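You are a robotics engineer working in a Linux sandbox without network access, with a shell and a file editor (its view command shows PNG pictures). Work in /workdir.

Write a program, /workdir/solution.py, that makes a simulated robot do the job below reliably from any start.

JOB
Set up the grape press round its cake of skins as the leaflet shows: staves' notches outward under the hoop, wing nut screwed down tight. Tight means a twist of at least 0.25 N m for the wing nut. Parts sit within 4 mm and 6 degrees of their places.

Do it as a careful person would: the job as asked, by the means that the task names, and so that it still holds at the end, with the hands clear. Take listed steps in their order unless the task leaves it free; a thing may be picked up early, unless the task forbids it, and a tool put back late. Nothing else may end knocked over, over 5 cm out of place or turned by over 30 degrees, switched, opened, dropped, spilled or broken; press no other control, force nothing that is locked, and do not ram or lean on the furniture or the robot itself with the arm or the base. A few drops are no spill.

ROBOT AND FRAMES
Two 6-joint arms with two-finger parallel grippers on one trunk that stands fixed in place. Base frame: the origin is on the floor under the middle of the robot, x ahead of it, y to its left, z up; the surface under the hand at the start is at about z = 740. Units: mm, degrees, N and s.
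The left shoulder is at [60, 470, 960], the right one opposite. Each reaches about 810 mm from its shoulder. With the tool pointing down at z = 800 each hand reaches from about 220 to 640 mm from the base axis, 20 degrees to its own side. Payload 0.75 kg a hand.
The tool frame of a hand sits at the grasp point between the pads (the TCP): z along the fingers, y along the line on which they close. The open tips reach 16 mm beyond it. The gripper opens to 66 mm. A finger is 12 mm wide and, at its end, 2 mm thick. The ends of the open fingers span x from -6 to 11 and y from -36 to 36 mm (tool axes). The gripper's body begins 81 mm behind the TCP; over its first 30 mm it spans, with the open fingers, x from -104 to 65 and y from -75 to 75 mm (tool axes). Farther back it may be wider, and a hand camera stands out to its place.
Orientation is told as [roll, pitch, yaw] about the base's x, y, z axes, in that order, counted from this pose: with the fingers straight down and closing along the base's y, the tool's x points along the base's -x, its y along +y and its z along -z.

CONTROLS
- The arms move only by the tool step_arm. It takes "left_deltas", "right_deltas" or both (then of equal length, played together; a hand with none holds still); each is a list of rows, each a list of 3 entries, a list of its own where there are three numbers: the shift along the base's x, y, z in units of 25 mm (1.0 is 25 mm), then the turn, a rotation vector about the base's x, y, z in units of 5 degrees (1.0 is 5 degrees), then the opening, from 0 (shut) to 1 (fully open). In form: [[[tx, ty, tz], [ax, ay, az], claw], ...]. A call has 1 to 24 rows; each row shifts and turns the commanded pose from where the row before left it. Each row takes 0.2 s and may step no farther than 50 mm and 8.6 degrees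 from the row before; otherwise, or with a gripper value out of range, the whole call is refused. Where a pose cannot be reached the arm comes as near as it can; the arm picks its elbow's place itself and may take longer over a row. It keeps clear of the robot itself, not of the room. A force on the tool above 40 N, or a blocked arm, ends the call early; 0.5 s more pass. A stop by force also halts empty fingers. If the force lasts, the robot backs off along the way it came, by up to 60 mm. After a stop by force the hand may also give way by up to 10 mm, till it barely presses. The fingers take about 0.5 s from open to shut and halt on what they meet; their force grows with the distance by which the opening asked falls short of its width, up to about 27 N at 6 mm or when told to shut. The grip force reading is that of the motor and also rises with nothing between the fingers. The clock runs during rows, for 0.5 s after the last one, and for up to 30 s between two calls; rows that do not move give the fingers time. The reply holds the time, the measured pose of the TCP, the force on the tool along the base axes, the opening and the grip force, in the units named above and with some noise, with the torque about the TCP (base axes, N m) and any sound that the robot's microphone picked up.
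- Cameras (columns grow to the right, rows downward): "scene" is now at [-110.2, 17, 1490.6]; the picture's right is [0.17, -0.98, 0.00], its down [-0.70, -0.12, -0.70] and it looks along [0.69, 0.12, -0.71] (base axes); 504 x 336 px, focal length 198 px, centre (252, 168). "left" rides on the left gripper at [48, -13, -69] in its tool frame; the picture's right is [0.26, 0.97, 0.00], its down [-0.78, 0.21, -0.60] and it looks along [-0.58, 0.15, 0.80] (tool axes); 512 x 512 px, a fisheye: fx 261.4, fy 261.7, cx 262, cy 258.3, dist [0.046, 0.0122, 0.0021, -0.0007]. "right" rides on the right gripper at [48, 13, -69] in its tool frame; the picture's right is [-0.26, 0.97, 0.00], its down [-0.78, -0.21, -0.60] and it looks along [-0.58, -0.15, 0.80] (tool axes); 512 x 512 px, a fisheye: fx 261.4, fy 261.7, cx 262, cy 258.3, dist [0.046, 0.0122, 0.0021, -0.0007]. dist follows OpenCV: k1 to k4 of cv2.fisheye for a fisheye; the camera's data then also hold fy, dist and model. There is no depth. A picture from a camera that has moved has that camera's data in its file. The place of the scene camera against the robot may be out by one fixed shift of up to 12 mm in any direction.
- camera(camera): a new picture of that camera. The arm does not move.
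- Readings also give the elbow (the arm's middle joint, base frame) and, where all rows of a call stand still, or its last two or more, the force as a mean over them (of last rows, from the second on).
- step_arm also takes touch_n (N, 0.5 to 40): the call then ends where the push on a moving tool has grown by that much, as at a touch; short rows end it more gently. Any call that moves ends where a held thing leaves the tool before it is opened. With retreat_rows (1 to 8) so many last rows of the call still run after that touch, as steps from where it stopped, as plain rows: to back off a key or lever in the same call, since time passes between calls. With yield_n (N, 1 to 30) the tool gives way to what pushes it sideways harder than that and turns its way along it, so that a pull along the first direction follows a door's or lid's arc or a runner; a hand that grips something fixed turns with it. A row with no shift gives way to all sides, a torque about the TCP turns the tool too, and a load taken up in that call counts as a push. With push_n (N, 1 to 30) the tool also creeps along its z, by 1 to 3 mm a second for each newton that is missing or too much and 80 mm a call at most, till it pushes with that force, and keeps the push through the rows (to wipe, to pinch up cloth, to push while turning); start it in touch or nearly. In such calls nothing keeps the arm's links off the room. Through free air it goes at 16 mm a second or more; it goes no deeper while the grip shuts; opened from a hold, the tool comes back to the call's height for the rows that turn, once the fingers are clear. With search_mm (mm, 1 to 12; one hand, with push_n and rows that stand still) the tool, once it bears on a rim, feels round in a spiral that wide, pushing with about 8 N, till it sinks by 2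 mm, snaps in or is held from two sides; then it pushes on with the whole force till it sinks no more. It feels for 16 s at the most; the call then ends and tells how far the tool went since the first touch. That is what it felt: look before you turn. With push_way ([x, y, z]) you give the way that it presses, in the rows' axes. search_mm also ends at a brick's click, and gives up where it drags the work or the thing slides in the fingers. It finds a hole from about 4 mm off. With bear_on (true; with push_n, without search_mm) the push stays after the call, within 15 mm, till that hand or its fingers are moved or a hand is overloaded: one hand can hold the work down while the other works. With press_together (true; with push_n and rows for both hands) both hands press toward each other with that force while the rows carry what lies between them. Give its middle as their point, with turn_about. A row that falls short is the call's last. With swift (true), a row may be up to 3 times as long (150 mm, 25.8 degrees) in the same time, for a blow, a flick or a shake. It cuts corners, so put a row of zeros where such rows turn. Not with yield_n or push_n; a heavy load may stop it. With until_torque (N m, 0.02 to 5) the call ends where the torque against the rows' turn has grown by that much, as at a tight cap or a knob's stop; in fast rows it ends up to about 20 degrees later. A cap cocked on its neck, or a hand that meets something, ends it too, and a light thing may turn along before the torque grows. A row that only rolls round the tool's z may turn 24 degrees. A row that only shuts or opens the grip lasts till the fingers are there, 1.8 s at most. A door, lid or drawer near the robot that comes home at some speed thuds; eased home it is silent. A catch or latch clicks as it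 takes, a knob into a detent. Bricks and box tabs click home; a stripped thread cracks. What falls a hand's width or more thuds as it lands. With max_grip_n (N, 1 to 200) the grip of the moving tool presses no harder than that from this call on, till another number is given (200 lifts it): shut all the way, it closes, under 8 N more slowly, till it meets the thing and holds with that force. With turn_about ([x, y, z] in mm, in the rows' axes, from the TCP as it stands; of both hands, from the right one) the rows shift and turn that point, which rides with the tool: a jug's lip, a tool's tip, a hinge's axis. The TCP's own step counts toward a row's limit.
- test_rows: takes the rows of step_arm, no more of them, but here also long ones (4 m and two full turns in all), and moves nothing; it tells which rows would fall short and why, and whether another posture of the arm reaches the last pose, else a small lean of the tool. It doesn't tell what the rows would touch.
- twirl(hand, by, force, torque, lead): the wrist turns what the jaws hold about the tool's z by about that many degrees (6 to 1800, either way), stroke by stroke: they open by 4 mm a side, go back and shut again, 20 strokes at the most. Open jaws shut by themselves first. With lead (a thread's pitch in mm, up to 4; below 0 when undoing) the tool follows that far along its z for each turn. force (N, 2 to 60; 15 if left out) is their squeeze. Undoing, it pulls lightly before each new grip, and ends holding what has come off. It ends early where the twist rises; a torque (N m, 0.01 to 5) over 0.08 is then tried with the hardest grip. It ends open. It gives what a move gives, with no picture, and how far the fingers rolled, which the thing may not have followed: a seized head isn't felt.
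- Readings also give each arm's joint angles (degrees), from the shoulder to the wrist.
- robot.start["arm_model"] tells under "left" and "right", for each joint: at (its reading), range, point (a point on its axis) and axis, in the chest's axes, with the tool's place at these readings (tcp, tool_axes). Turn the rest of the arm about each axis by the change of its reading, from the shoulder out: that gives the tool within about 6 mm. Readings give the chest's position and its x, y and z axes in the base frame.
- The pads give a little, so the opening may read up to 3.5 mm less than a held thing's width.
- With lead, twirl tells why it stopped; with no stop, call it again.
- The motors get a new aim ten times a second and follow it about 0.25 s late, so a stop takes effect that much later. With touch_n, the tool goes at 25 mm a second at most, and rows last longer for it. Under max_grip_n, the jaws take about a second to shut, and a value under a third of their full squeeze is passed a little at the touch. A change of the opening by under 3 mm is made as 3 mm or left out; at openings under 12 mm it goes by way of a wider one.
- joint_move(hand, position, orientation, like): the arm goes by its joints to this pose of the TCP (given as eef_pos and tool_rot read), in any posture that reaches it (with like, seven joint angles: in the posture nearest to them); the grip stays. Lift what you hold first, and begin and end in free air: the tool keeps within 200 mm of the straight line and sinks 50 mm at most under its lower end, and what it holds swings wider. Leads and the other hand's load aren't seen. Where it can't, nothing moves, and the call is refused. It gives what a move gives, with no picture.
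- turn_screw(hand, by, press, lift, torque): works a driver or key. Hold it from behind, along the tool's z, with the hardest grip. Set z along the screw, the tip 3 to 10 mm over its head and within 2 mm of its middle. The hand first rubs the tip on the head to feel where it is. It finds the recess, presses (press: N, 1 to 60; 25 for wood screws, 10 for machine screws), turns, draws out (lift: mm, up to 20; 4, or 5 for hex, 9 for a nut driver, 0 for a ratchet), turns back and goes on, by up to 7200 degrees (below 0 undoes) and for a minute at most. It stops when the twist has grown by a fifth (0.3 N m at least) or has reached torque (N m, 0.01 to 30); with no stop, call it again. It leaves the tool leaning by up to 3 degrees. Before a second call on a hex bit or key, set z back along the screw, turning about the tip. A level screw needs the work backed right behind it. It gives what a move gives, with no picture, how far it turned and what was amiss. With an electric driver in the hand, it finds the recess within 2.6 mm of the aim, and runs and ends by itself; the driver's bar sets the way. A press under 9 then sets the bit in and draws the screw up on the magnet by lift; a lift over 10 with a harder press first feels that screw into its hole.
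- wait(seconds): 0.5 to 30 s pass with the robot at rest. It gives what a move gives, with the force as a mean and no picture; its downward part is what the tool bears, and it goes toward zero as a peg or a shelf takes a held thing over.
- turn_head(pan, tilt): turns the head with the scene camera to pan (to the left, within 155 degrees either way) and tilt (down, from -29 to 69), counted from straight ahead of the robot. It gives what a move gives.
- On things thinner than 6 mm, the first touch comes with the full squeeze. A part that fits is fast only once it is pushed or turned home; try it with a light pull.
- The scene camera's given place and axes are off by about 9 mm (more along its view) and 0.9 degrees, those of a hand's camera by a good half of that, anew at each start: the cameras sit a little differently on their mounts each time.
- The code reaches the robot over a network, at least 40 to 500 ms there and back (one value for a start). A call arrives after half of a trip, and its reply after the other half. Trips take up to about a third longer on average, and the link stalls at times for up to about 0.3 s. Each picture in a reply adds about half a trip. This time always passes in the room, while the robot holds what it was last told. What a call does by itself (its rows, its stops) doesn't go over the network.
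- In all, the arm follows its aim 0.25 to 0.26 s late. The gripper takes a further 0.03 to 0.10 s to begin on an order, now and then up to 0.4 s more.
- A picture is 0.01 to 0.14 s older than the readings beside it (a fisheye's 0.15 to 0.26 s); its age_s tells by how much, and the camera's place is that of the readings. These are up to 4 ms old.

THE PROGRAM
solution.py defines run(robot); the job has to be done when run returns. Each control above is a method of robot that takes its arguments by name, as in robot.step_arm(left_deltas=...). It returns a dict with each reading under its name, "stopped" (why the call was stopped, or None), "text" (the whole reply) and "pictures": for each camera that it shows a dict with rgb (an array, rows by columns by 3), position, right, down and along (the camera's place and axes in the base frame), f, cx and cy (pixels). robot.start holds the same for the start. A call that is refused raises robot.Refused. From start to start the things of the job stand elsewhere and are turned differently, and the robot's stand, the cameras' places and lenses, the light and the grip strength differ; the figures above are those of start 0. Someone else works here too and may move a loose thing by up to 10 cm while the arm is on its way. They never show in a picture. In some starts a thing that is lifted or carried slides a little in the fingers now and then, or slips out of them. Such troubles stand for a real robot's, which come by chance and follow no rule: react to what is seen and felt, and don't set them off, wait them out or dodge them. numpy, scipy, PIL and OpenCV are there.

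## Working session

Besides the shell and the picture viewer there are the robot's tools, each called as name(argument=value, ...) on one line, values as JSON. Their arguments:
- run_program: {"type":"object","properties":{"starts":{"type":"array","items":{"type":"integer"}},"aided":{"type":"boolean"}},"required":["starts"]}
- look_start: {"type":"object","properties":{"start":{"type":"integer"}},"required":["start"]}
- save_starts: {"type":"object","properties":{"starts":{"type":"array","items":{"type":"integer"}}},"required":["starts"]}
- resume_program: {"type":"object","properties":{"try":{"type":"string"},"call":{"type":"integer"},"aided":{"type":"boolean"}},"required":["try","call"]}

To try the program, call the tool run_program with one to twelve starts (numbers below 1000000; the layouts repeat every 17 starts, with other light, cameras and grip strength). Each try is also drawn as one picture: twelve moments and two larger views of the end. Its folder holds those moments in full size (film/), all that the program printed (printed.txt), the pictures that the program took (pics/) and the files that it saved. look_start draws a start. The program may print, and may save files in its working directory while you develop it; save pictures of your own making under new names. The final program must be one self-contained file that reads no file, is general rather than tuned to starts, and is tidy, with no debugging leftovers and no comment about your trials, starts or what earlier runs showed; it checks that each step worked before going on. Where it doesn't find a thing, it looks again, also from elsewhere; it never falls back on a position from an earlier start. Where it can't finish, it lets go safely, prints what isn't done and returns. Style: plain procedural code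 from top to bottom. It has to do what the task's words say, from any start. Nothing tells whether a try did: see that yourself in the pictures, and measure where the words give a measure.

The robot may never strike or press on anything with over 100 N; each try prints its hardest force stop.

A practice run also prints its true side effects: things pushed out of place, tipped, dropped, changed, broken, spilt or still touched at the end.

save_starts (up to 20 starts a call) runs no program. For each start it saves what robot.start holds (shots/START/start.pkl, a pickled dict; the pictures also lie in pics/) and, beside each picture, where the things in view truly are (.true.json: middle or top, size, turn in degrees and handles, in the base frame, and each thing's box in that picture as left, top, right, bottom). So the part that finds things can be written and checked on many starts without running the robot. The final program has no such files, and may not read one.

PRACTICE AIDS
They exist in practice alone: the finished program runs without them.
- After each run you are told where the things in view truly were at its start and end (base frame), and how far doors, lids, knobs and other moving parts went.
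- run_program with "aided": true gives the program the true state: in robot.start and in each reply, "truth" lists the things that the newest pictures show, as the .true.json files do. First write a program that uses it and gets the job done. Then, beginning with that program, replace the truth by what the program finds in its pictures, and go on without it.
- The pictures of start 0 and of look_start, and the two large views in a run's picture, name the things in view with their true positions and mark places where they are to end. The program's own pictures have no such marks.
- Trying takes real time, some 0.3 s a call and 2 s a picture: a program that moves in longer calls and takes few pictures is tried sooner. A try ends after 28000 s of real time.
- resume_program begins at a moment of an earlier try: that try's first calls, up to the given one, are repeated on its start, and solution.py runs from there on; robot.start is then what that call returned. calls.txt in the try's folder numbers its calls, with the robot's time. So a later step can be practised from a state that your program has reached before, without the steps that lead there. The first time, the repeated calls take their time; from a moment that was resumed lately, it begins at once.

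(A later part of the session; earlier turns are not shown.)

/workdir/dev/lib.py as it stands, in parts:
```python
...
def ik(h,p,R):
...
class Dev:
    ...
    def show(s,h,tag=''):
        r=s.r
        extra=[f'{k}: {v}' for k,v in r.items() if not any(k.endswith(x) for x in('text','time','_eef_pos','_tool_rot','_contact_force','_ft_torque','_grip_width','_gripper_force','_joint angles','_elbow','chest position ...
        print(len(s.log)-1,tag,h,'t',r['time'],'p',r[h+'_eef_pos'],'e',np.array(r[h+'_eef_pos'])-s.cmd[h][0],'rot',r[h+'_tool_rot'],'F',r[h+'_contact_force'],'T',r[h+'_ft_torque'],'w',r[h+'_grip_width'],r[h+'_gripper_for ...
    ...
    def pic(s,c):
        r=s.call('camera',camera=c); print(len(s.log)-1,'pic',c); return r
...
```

View /workdir/tmp/a.png

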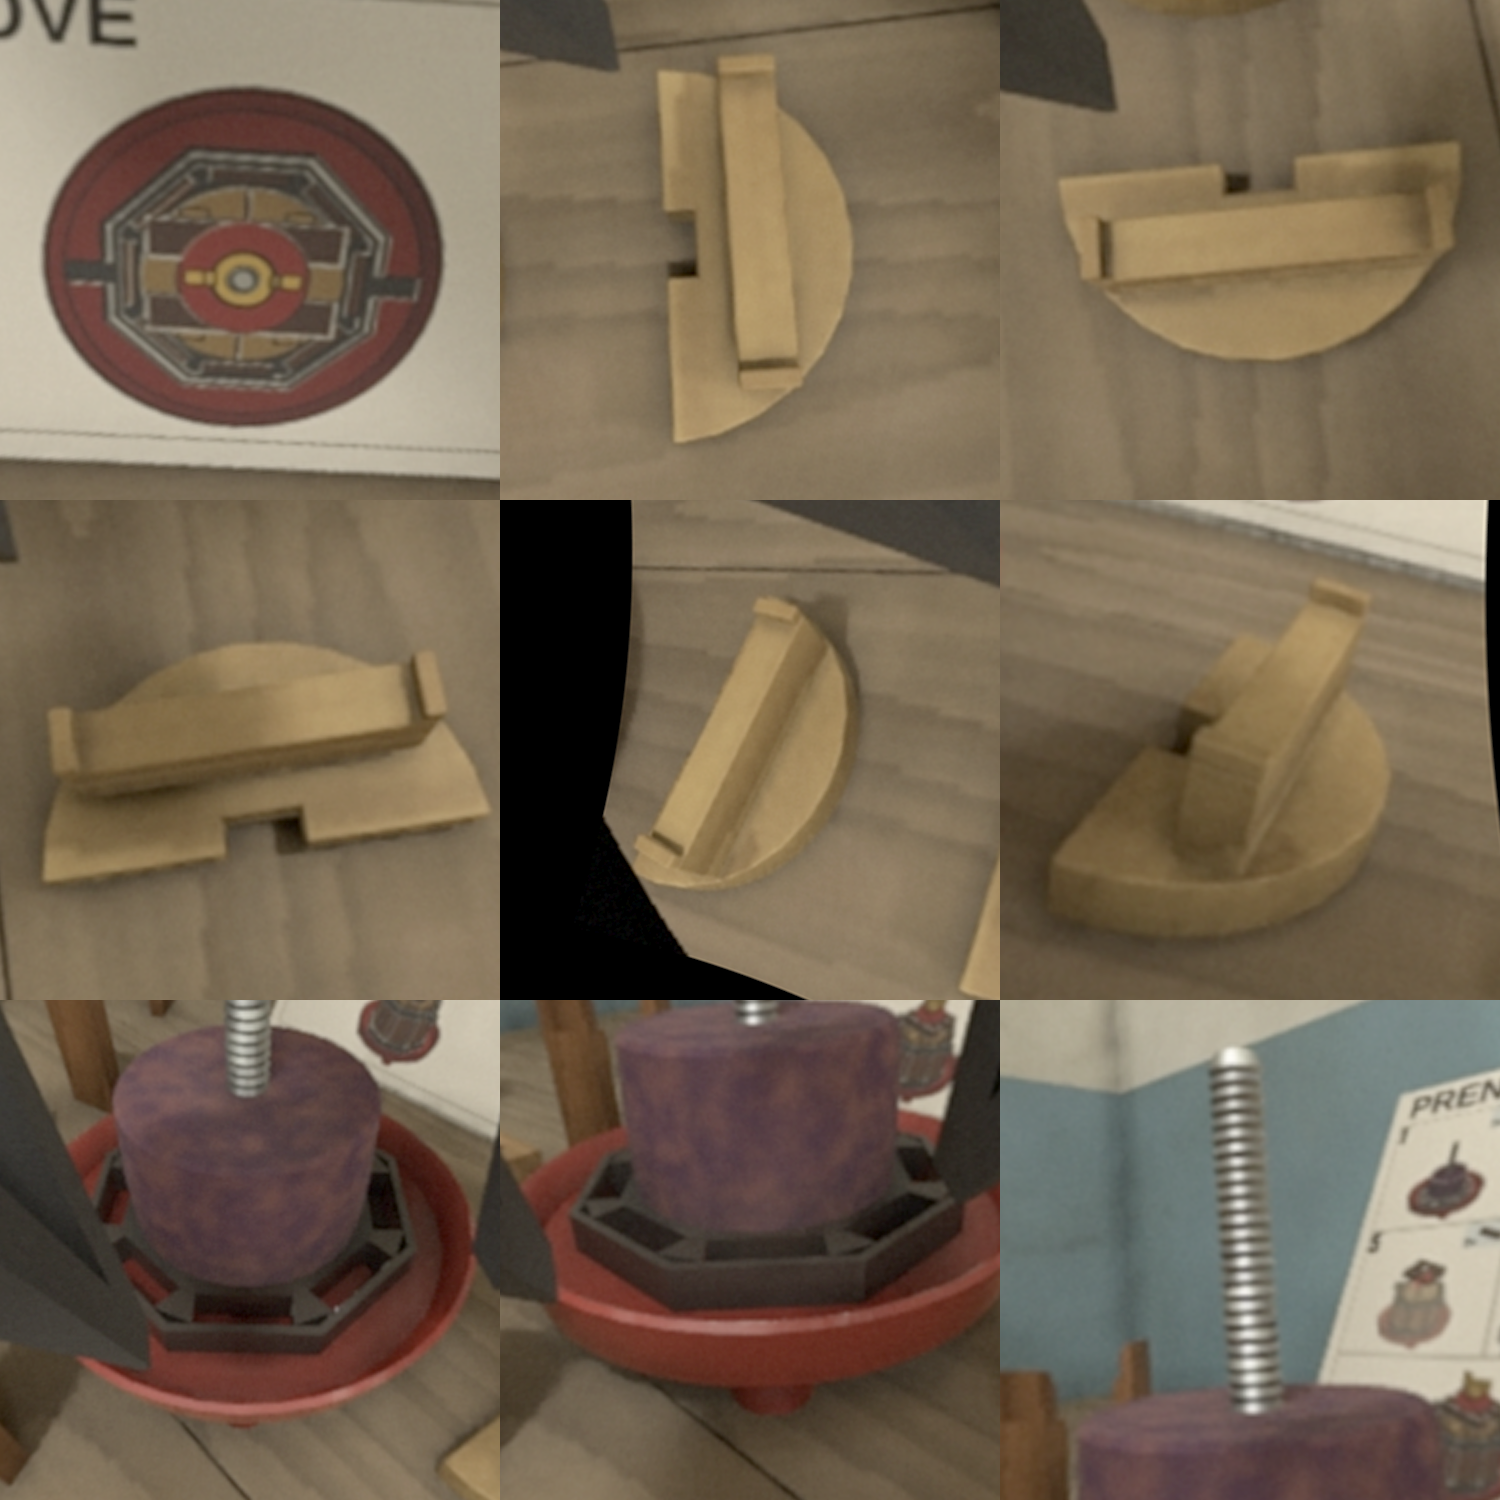

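View /workdir/tmp/b.png

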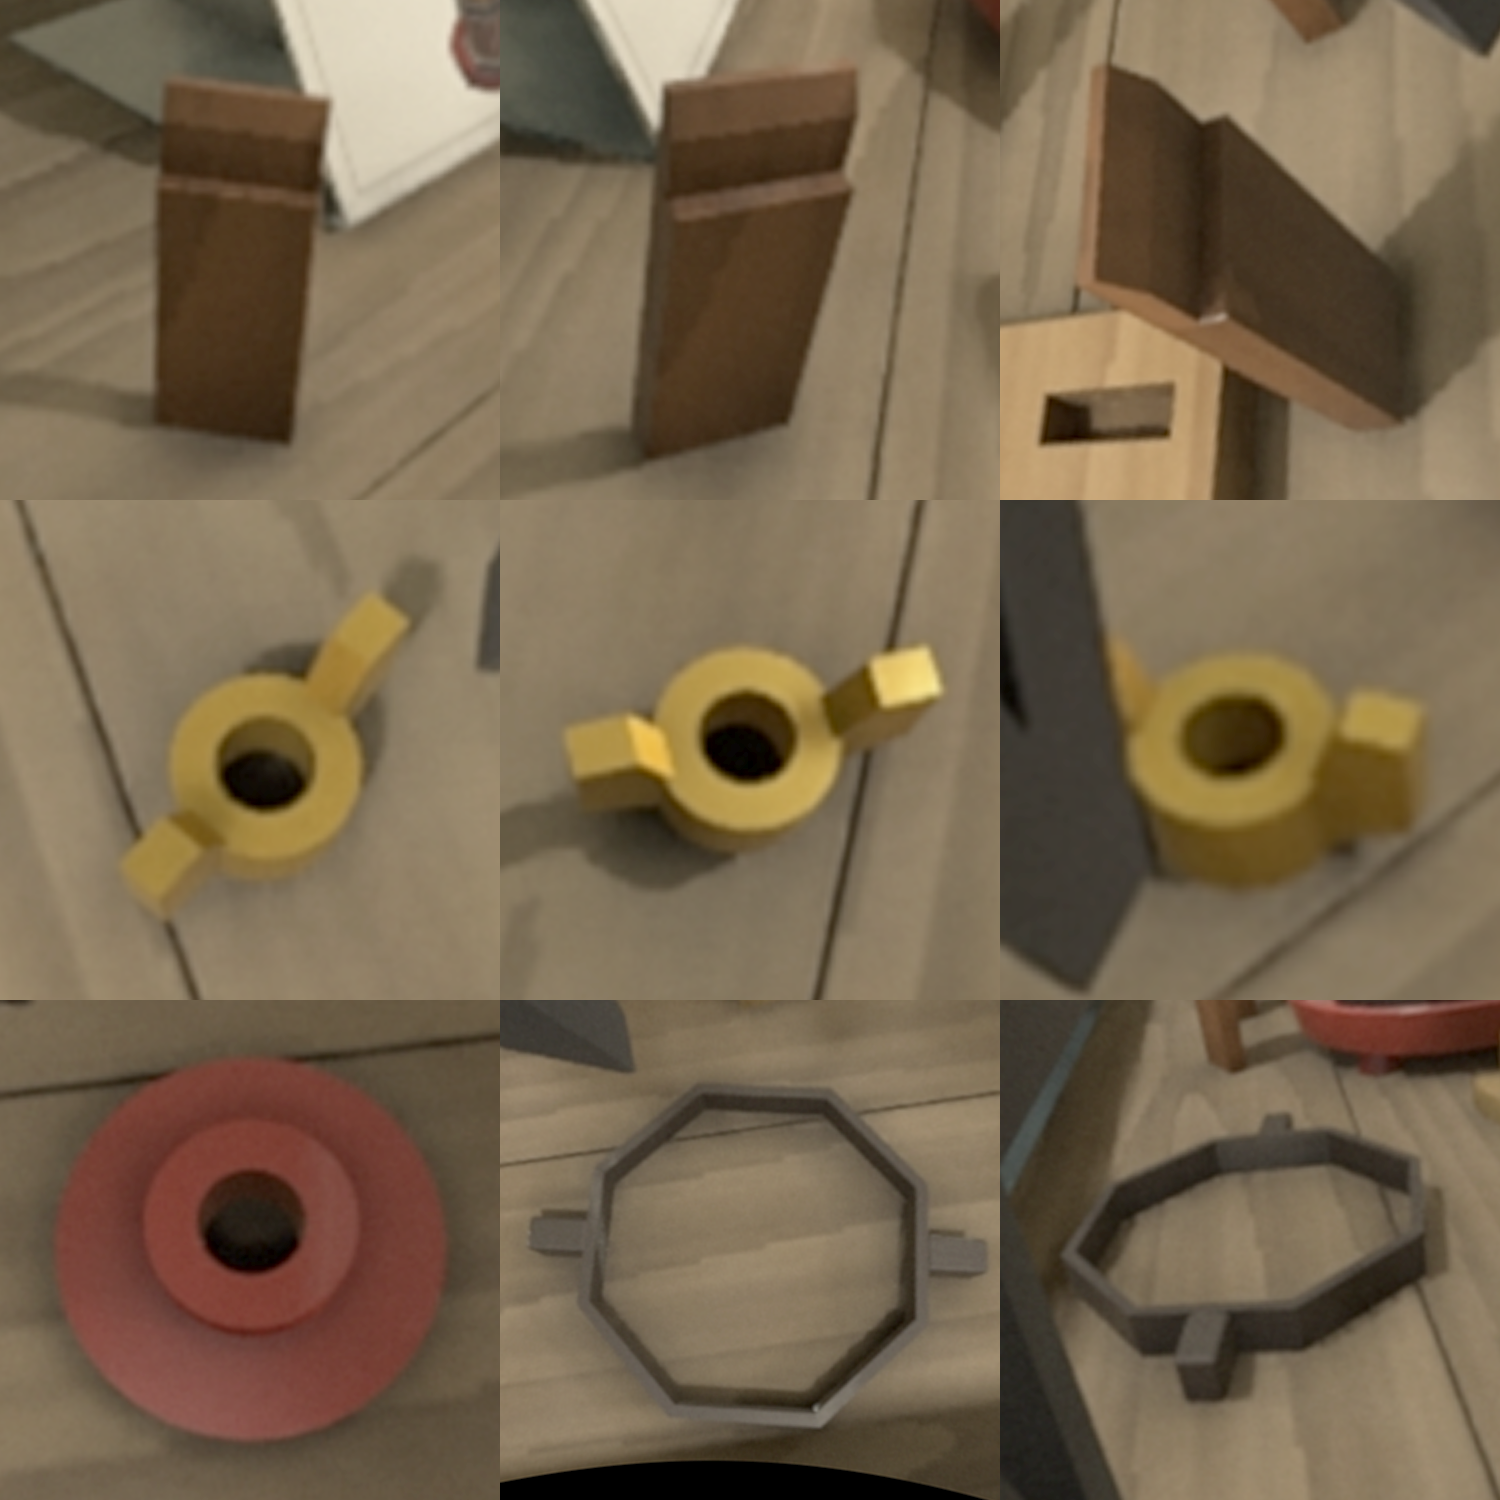

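```bash
cd /workdir
cat > dev/vis.py <<'E'
import numpy as np, cv2
from scipy.spatial.transform import Rotation as Rot
def rv(v): return Rot.from_rotvec(np.asarray(v,float),degrees=True).as_matrix()
def pose(p=(0,0,0),R=np.eye(3)):
    T=np.eye(4);T[:3,:3]=R;T[:3,3]=p;return T
def flat(x,y,z,yaw): return pose((x,y,z),rv((0,0,yaw)))
inv=np.linalg.inv
def apply(T,X): return np.asarray(X)@T[:3,:3].T+T[:3,3]
def nudge(v): return pose(v[:3],rv(v[3:]))
def gap(T): return np.r_[T[:3,3],Rot.from_matrix(T[:3,:3]).as_rotvec(degrees=True)]
def ring(apothem,n,start=0.5):
    a=(np.arange(n)+start)*2*np.pi/n
    return apothem/np.cos(np.pi/n)*np.c_[np.cos(a),np.sin(a)]
def circle(r,n=32): return ring(r*(1+np.cos(np.pi/n))/2,n)
def rect(x0,x1,y0,y1): return np.array([[x0,y0],[x1,y0],[x1,y1],[x0,y1]],float)
def prism(outline,z0,z1,stuff='',holes=(),frame=np.eye(4)):
    a=np.asarray(outline,float);b=np.roll(a,-1,0);k=len(a)
    side=np.c_[b[:,1]-a[:,1],a[:,0]-b[:,0],np.zeros(k)];side/=np.linalg.norm(side,axis=1)[:,None]
    up=np.tile([0,0,1.],(k,1))
    at=lambda P,z:apply(frame,np.c_[P,np.full(k,z)])
    R=frame[:3,:3].T
    n=np.vstack([side,[0,0,1],[0,0,-1]])@R
    d=(n*np.vstack([at(a,z0),at(a,z1)[0],at(a,z0)[0]])).sum(1)
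    edges=np.vstack([np.stack([at(a,z0),at(b,z0),side@R,-up@R],1),np.stack([at(a,z1),at(b,z1),side@R,up@R],1),np.stack([at(a,z0),at(a,z1),side@R,np.roll(side,1,0)@R],1)])
    return dict(n=n,d=d,stuff=stuff,holes=holes,edges=np.vstack([edges]+[h['edges'] for h in holes]))
def span(s,o,D):
    den=D@s['n'].T
    t=(s['d']-s['n']@o)/np.where(np.abs(den)<1e-9,1e-9,den)
    a=np.where(den<0,t,-1e9);b=np.where(den>=0,t,1e9)
    i=a.argmax(1);j=b.argmin(1);r=np.arange(len(D))
    return a[r,i],b[r,j],s['n'][i],-s['n'][j]
def cast(scene,D):
    "scene: [(solids, pose in camera)]"
    depth=np.full(len(D),1e9);normal=np.zeros((len(D),3));stuff=np.full(len(D),'',object);who=np.full(len(D),-1)
    for k,(shape,T) in enumerate(scene):
        o=-T[:3,3]@T[:3,:3];E=D@T[:3,:3]
        for s in shape:
            t,end,n,_=span(s,o,E)
            hit=np.flatnonzero((t<end)&(t>0))
            t,end,n=t[hit],end[hit],n[hit]
            for h in s['holes']:
                a,b,_,m=span(h,o,E[hit])
                w=(a<=t+1e-3)&(b>t)
                t[w]=b[w];n[w]=m[w]
            w=(t<end-1e-3)&(t<depth[hit]-1e-3)
            hit=hit[w];depth[hit]=t[w];normal[hit]=n[w]@T[:3,:3].T;stuff[hit]=s['stuff'];who[hit]=k
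    return depth,normal,stuff,who
def pixel(pic,Y):
    r=np.hypot(Y[...,0],Y[...,1])+1e-9;t=np.arctan2(r,Y[...,2])
    if 'dist' in pic:
        k=pic['dist'];u=t*t;s=t*(1+u*(k[0]+u*(k[1]+u*(k[2]+u*k[3]))))/r
    else: s=1/Y[...,2]
    return np.stack([pic['cx']+pic['f']*s*Y[...,0],pic['cy']+pic.get('fy',pic['f'])*s*Y[...,1]],-1)
def sight(pic,uv):
    x=(uv[...,0]-pic['cx'])/pic['f'];y=(uv[...,1]-pic['cy'])/pic.get('fy',pic['f'])
    td=np.hypot(x,y)+1e-9
    if 'dist' in pic:
        t=td;k=pic['dist']
        for _ in range(8): u=t*t;t=td/(1+u*(k[0]+u*(k[1]+u*(k[2]+u*k[3]))))
    else: t=np.arctan(td)
    s=np.sin(t)/td
    return np.stack([x*s,y*s,np.cos(t)],-1)
def campose(pic):
    R=Rot.from_matrix(np.array([pic['right'],pic['down'],pic['along']]).T).as_matrix()
    return pose(pic['position'],R)
def inside(pic,uv):
    h,w=pic['rgb'].shape[:2]
    ok=(uv[...,0]>3)&(uv[...,0]<w-4)&(uv[...,1]>3)&(uv[...,1]<h-4)
    if 'dist' in pic: ok&=np.hypot(uv[...,0]-pic['cx'],uv[...,1]-pic['cy'])<292
    return ok
def outline(pic,scene,k,step=3.0):
    "visible edge points of scene[k]: edge index, fraction, 2d normal, stuffs"
    shape,T=scene[k]
    E=np.vstack([s['edges'] for s in shape])
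    o=-T[:3,3]@T[:3,:3]
    f1=((o-E[:,0])*E[:,2]).sum(1);f2=((o-E[:,0])*E[:,3]).sum(1)
    sharp=(E[:,2]*E[:,3]).sum(1)<0.9
    use=np.flatnonzero(sharp|(f1*f2<0))
    ln=np.linalg.norm(pixel(pic,apply(T,E[use,0]))-pixel(pic,apply(T,E[use,1])),axis=1)
    cnt=np.minimum(np.floor(np.cumsum(ln)/step)-np.floor((np.cumsum(ln)-ln)/step),200).astype(int)
    e=np.repeat(use,cnt);fr=np.concatenate([(np.arange(c)+0.5)/max(c,1) for c in cnt])
    X=E[e,0]+fr[:,None]*(E[e,1]-E[e,0])
    Y=apply(T,X);uv=pixel(pic,Y)
    tg=pixel(pic,apply(T,X+1e-3*(E[e,1]-E[e,0])))-uv
    nn=np.c_[-tg[:,1],tg[:,0]]/(np.linalg.norm(tg,axis=1)[:,None]+1e-12)
    m=len(X)
    Ds=sight(pic,np.vstack([uv-0.3*nn,uv+0.3*nn,uv-2*nn,uv+2*nn]))
    dep,nor,stf,who=[a.reshape(4,m,*a.shape[1:]) for a in cast(scene,Ds)]
    dist=np.linalg.norm(Y,axis=1)
    near=np.minimum(dep[0],dep[1])
    real=((nor[0]*nor[1]).sum(1)<0.9)|(stf[0]!=stf[1])|(np.abs(dep[0]-dep[1])>6)
    tol=np.where(sharp[e],2.5,12)
    seen=(np.abs(near-dist)<tol)&(np.where(dep[0]<dep[1],who[0],who[1])==k)
    clean=((nor[0]*nor[2]).sum(1)>0.6)|(dep[0]>1e8)&(dep[2]>1e8)
    clean&=((nor[1]*nor[3]).sum(1)>0.6)|(dep[1]>1e8)&(dep[3]>1e8)
    ok=real&seen&inside(pic,uv)
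    return dict(e=e[ok],fr=fr[ok],X=X[ok],uv=uv[ok],nn=nn[ok],a=stf[0][ok],b=stf[1][ok],clean=clean[ok])
def logimg(pic):
    if 'log' not in pic: pic['log']=np.log(cv2.GaussianBlur(pic['rgb'].astype('f4'),(0,0),0.6)+12)
    return pic['log']
def sample(img,uv):
    uv=uv.astype('f4');sh=uv.shape[:-1]
    uv=uv.reshape(sh[0],-1,2)
    return cv2.remap(img,uv[...,0],uv[...,1],cv2.INTER_LINEAR,borderMode=cv2.BORDER_REPLICATE).reshape(*sh,*img.shape[2:])
def response(pic,uv,nn,reach):
    s=np.arange(-reach-1,reach+1.01,0.5)
    tg=np.c_[nn[:,1],-nn[:,0]]
    P=uv[:,None,None]+s[None,:,None,None]*nn[:,None,None]+np.array([-1.2,0,1.2])[None,None,:,None]*tg[:,None,None]
    c=sample(logimg(pic),P).mean(2)
    g=c[:,4:]-c[:,:-4]
    lum=g.mean(2);ch=g-lum[...,None]
    return s[2:-2],np.sqrt(lum**2+4*(ch**2).sum(2)),g
def peaks(s,m):
    c=m[:,1:-1];pk=(c>m[:,:-2])&(c>=m[:,2:])
    off=s[1:-1]+0.5*0.5*(m[:,:-2]-m[:,2:])/np.minimum(m[:,:-2]-2*c+m[:,2:],-1e-9)*pk
    return off,np.where(pk,np.clip((c-0.03)/0.15,0,1),0)
def draw(pic,scene,scale=3,pts=None,color=(0,255,0)):
    im=(255*(pic['rgb'][:,:,::-1]/255.)**0.7).astype('u1')
    im=cv2.resize(im,None,fx=scale,fy=scale,interpolation=cv2.INTER_CUBIC)
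    for k in range(len(scene)):
        o=outline(pic,scene,k,2.0)
        for u in (o['uv']+0.5)*scale-0.5: cv2.circle(im,(int(round(u[0])),int(round(u[1]))),0 if scale<3 else 1,color,-1)
    return im
E
cat > dev/shapes.py <<'E'
from vis import *
SIDE=pose(R=rv((90,0,0)))   # outline (x,z), extruded along -y
DIM=dict(tray_r=102,tray_in=98,tray_z0=14,tray_z1=40,floor=26,ring_out=71,ring_z=44,slot_in=52.5,slot_out=66.5,slot_w=20,cake_r=48,cake_z=98,sp_r=7,sp_z=201,ring_in=52,lip=3,
 st_sh=74,st_up=2,st_ch=89,st_top=-3,hoop_out=67,hoop_in=62,lug_w=7,lug_z0=0,lug_z1=18,
 b_r=52.5,b_x0=0.5,b_t=12,n_x=9,n_y=9,c_x0=17,c_x1=33,c_y=40,c_z=38,l_y=36,
 pl_t=8,pl_boss=18,pl_hole=8.5,nut_h=20,nut_hole=8,wing_t=5,wing_x0=15,wing_x1=21,wing_z0=6,wing_x2=30,wing_z1=20)
def shapes(D=DIM):
    g=type('G',(),D)
    S={}
    slots=[prism(rect(g.slot_in,g.slot_out,-g.slot_w,g.slot_w),g.floor-1,g.ring_z+1,frame=flat(0,0,0,45*k)) for k in range(8)]
    S['press base']=[prism(circle(g.tray_r,48),g.tray_z0,g.tray_z1,'red',[prism(circle(g.tray_in,48),g.floor,g.tray_z1+1)]),
      prism(ring(g.ring_out,8),g.floor,g.ring_z,'iron',slots),prism(circle(g.cake_r),g.ring_z,g.cake_z,'cake'),prism(circle(g.sp_r,16),g.cake_z,g.sp_z,'steel')]
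    S['oak stave']=[prism(rect(-6,6,-19,19),0,g.st_sh,'oak'),prism([[-6,g.st_sh],[g.st_up,g.st_sh],[g.st_up,g.st_ch],[g.st_top,102],[-6,102]],-19,19,'oak',frame=SIDE)]
    S['iron hoop']=[prism(ring(g.hoop_out,8),0,18,'iron',[prism(ring(g.hoop_in,8),-1,19)])]+[prism(rect(g.hoop_out,90.5,-g.lug_w,g.lug_w),g.lug_z0,g.lug_z1,'iron',frame=flat(0,0,0,a)) for a in(0,180)]
    a=np.linspace(-1,1,17)*np.arccos(g.b_x0/g.b_r)
    S['half board']=[prism(g.b_r*np.c_[np.cos(a),np.sin(a)],0,g.b_t,'pine',[prism(rect(-1,g.n_x,-g.n_y,g.n_y),-1,g.b_t+1)]),prism(rect(g.c_x0,g.c_x1,-g.c_y,g.c_y),g.b_t,g.c_z,'pine'),
      prism(rect(g.c_x0,g.c_x1,g.l_y,g.c_y),g.c_z,41,'pine'),prism(rect(g.c_x0,g.c_x1,-g.c_y,-g.l_y),g.c_z,41,'pine')]
    S['dark block']=[prism(rect(-50,50,-12,12),0,24,'dark')]
    bore=[prism(circle(g.pl_hole,16),-1,21)]
    S['pressure plate']=[prism(circle(34),0,g.pl_t,'red',bore),prism(circle(g.pl_boss,24),g.pl_t,20,'red',bore)]
    S['wing nut']=[prism(circle(16,24),0,g.nut_h,'brass',[prism(circle(g.nut_hole,16),-1,30)])]+[prism([[g.wing_x0,0.1],[g.wing_x2,g.wing_z0],[30,34],[g.wing_x1,34],[g.wing_x0,g.wing_z1]],-g.wing_t,g.wing_t,'brass',frame=flat(0,0,0,a)@SIDE) for a in(0,180)]
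    return S
def truepose(t):
    T=flat(t['centre'][0],t['centre'][1],t['foot_top_z'][0],t['yaw'])
    if t['name']=='half board': T=T@pose((-26.5,0,0))
    return T
E
cat > dev/v3.py <<'E'
import sys,pickle; sys.path.insert(0,'/workdir/dev')
from shapes import *
L=pickle.load(open('runs/005_start15/log.pkl','rb'))
def P(i): return list(L[i][2]['pictures'].values())[0]
S=shapes()
ims=[]
for i in (13,45,65,67):
    p=P(i);C=inv(campose(p))
    sc=[(S[t['name']],C@truepose(t)) for t in L[0][2]['truth']]
    ims.append(draw(p,sc,1.5)[::-1,::-1])
cv2.imwrite('tmp/a.png',np.vstack([np.hstack(ims[:2]),np.hstack(ims[2:])]))
E
time python3 dev/v3.py
```

```text
real	0m1.171s
user	0m1.742s
sys	0m0.136s
```

View /workdir/tmp/a.png

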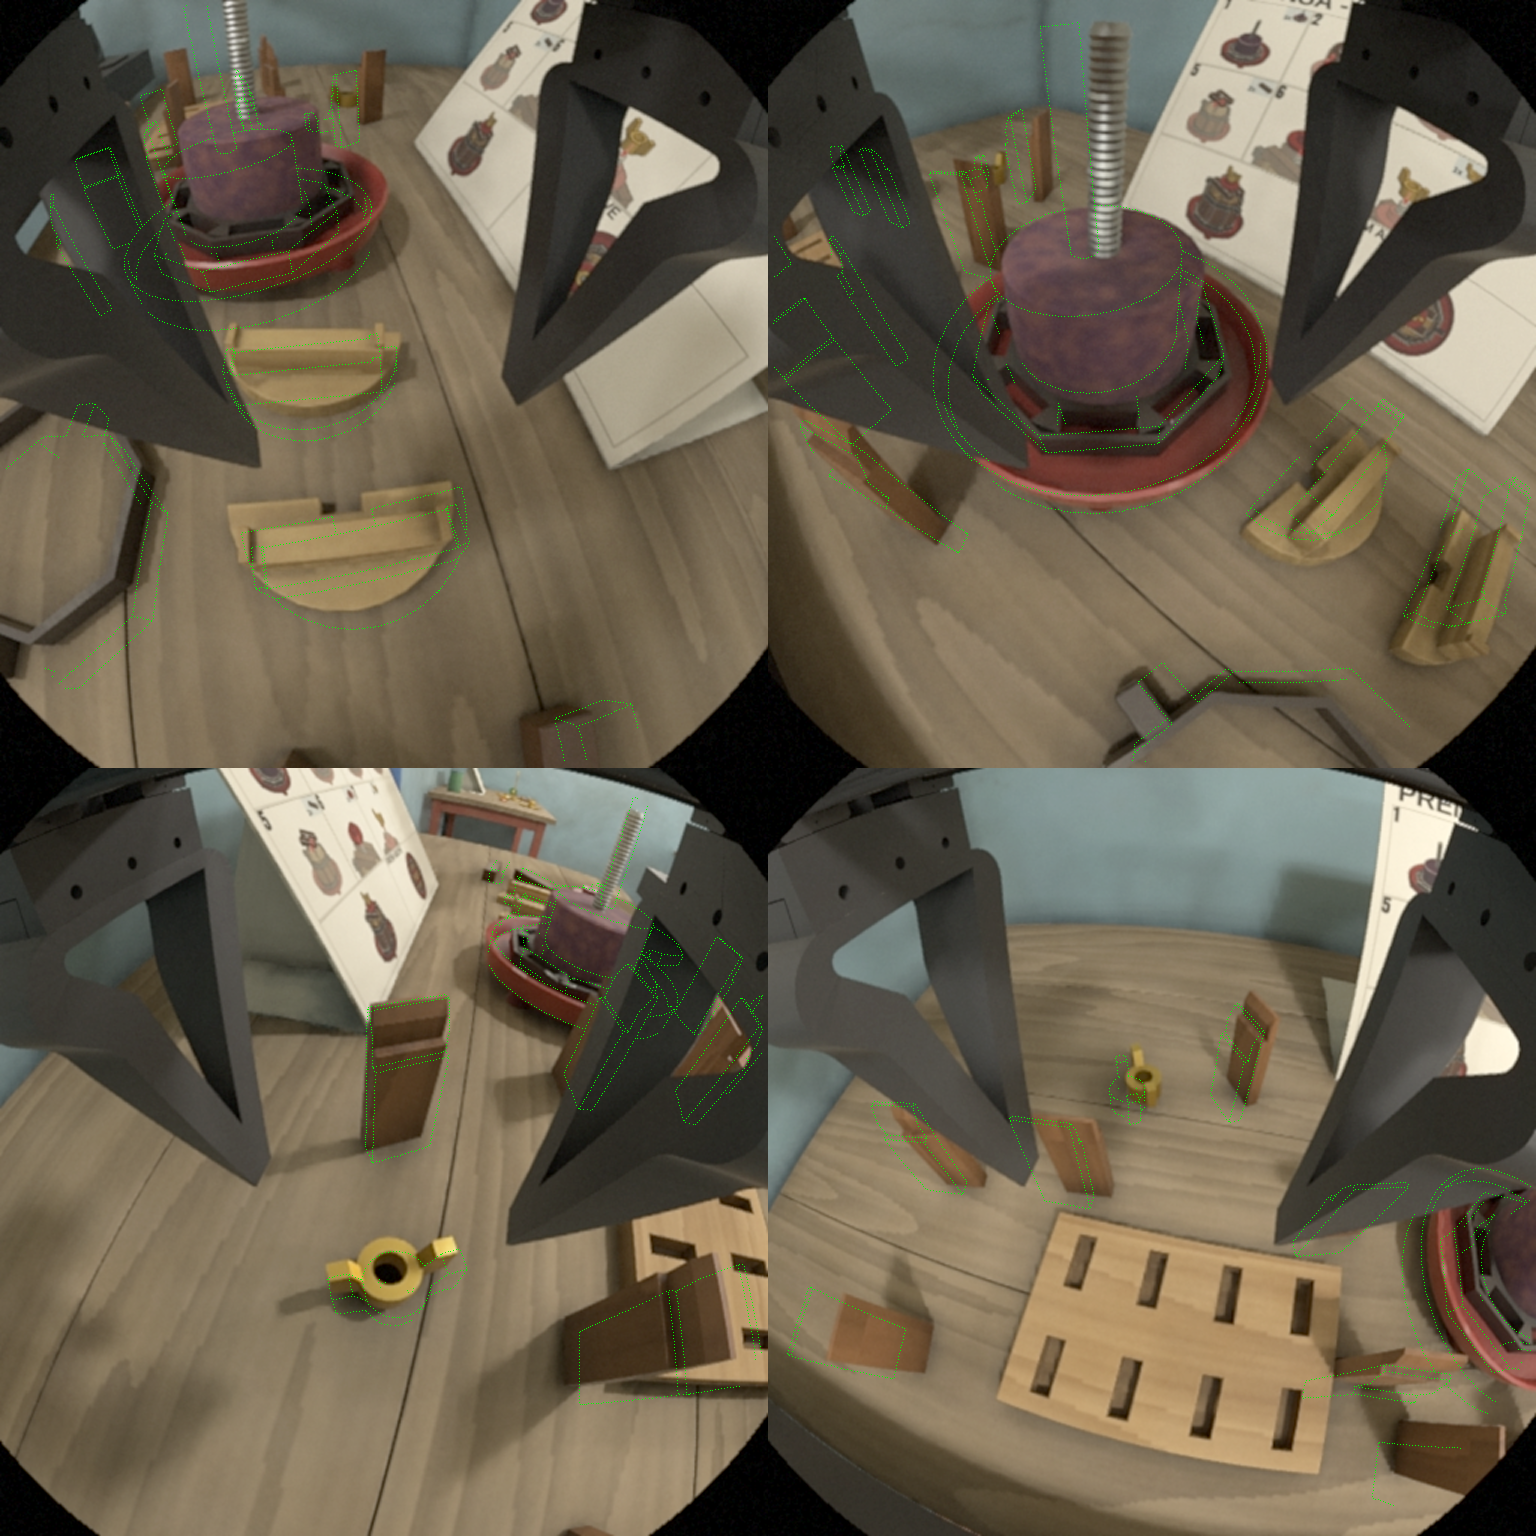

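```bash
cd /workdir; cat > dev/v4.py <<'E'
import sys,pickle; sys.path.insert(0,'/workdir/dev')
from shapes import *
ims=[]
for s,h in ((0,'left'),(5,'left'),(9,'left'),(2,'right'),(6,'right'),(13,'right')):
    p=pickle.load(open(f'shots/{s}/start.pkl','rb'))['pictures'][h]
    g=np.log(cv2.GaussianBlur(p['rgb'].astype('f4'),(0,0),0.8)+3)
    a=g[...,0]-g[...,1];b=g[...,1]-g[...,2];l=g.mean(2)
    uv=np.stack(np.meshgrid(np.arange(512),np.arange(512)),-1)
    C=campose(p);D=sight(p,uv)@C[:3,:3].T
    X=C[:3,3]+D*((740-C[2,3])/D[...,2])[...,None]
    m=(X[...,0]>280)&(X[...,0]<650)&(abs(X[...,1])<500)&(D[...,2]<0)&(b>0.15)
    a0,b0,l0=np.median(a[m]),np.median(b[m]),np.median(l[m]);print(s,h,a0,b0,np.exp(l0))
    f=np.clip(np.dstack([128+(l-l0)*0,128+(b-b0)*300,128+(a-a0)*400]),0,255).astype('u1')
    ims.append(np.vstack([p['rgb'][::-1,::-1,::-1][100:],f[::-1,::-1][100:]]))
cv2.imwrite('tmp/a.png',np.vstack([np.hstack(ims[:3]),np.hstack(ims[3:])]))
E
time python3 dev/v4.py
```

```text
0 left 0.18054533 0.3010292 89.21918
5 left 0.1441164 0.26569176 100.84291
9 left 0.22070599 0.3334365 82.96425
2 right 0.20894909 0.35747266 92.96594
6 right 0.12218094 0.26432443 100.14029
13 right 0.21947336 0.34437275 89.8984
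real	0m0.537s
user	0m0.678s
sys	0m0.056s
```

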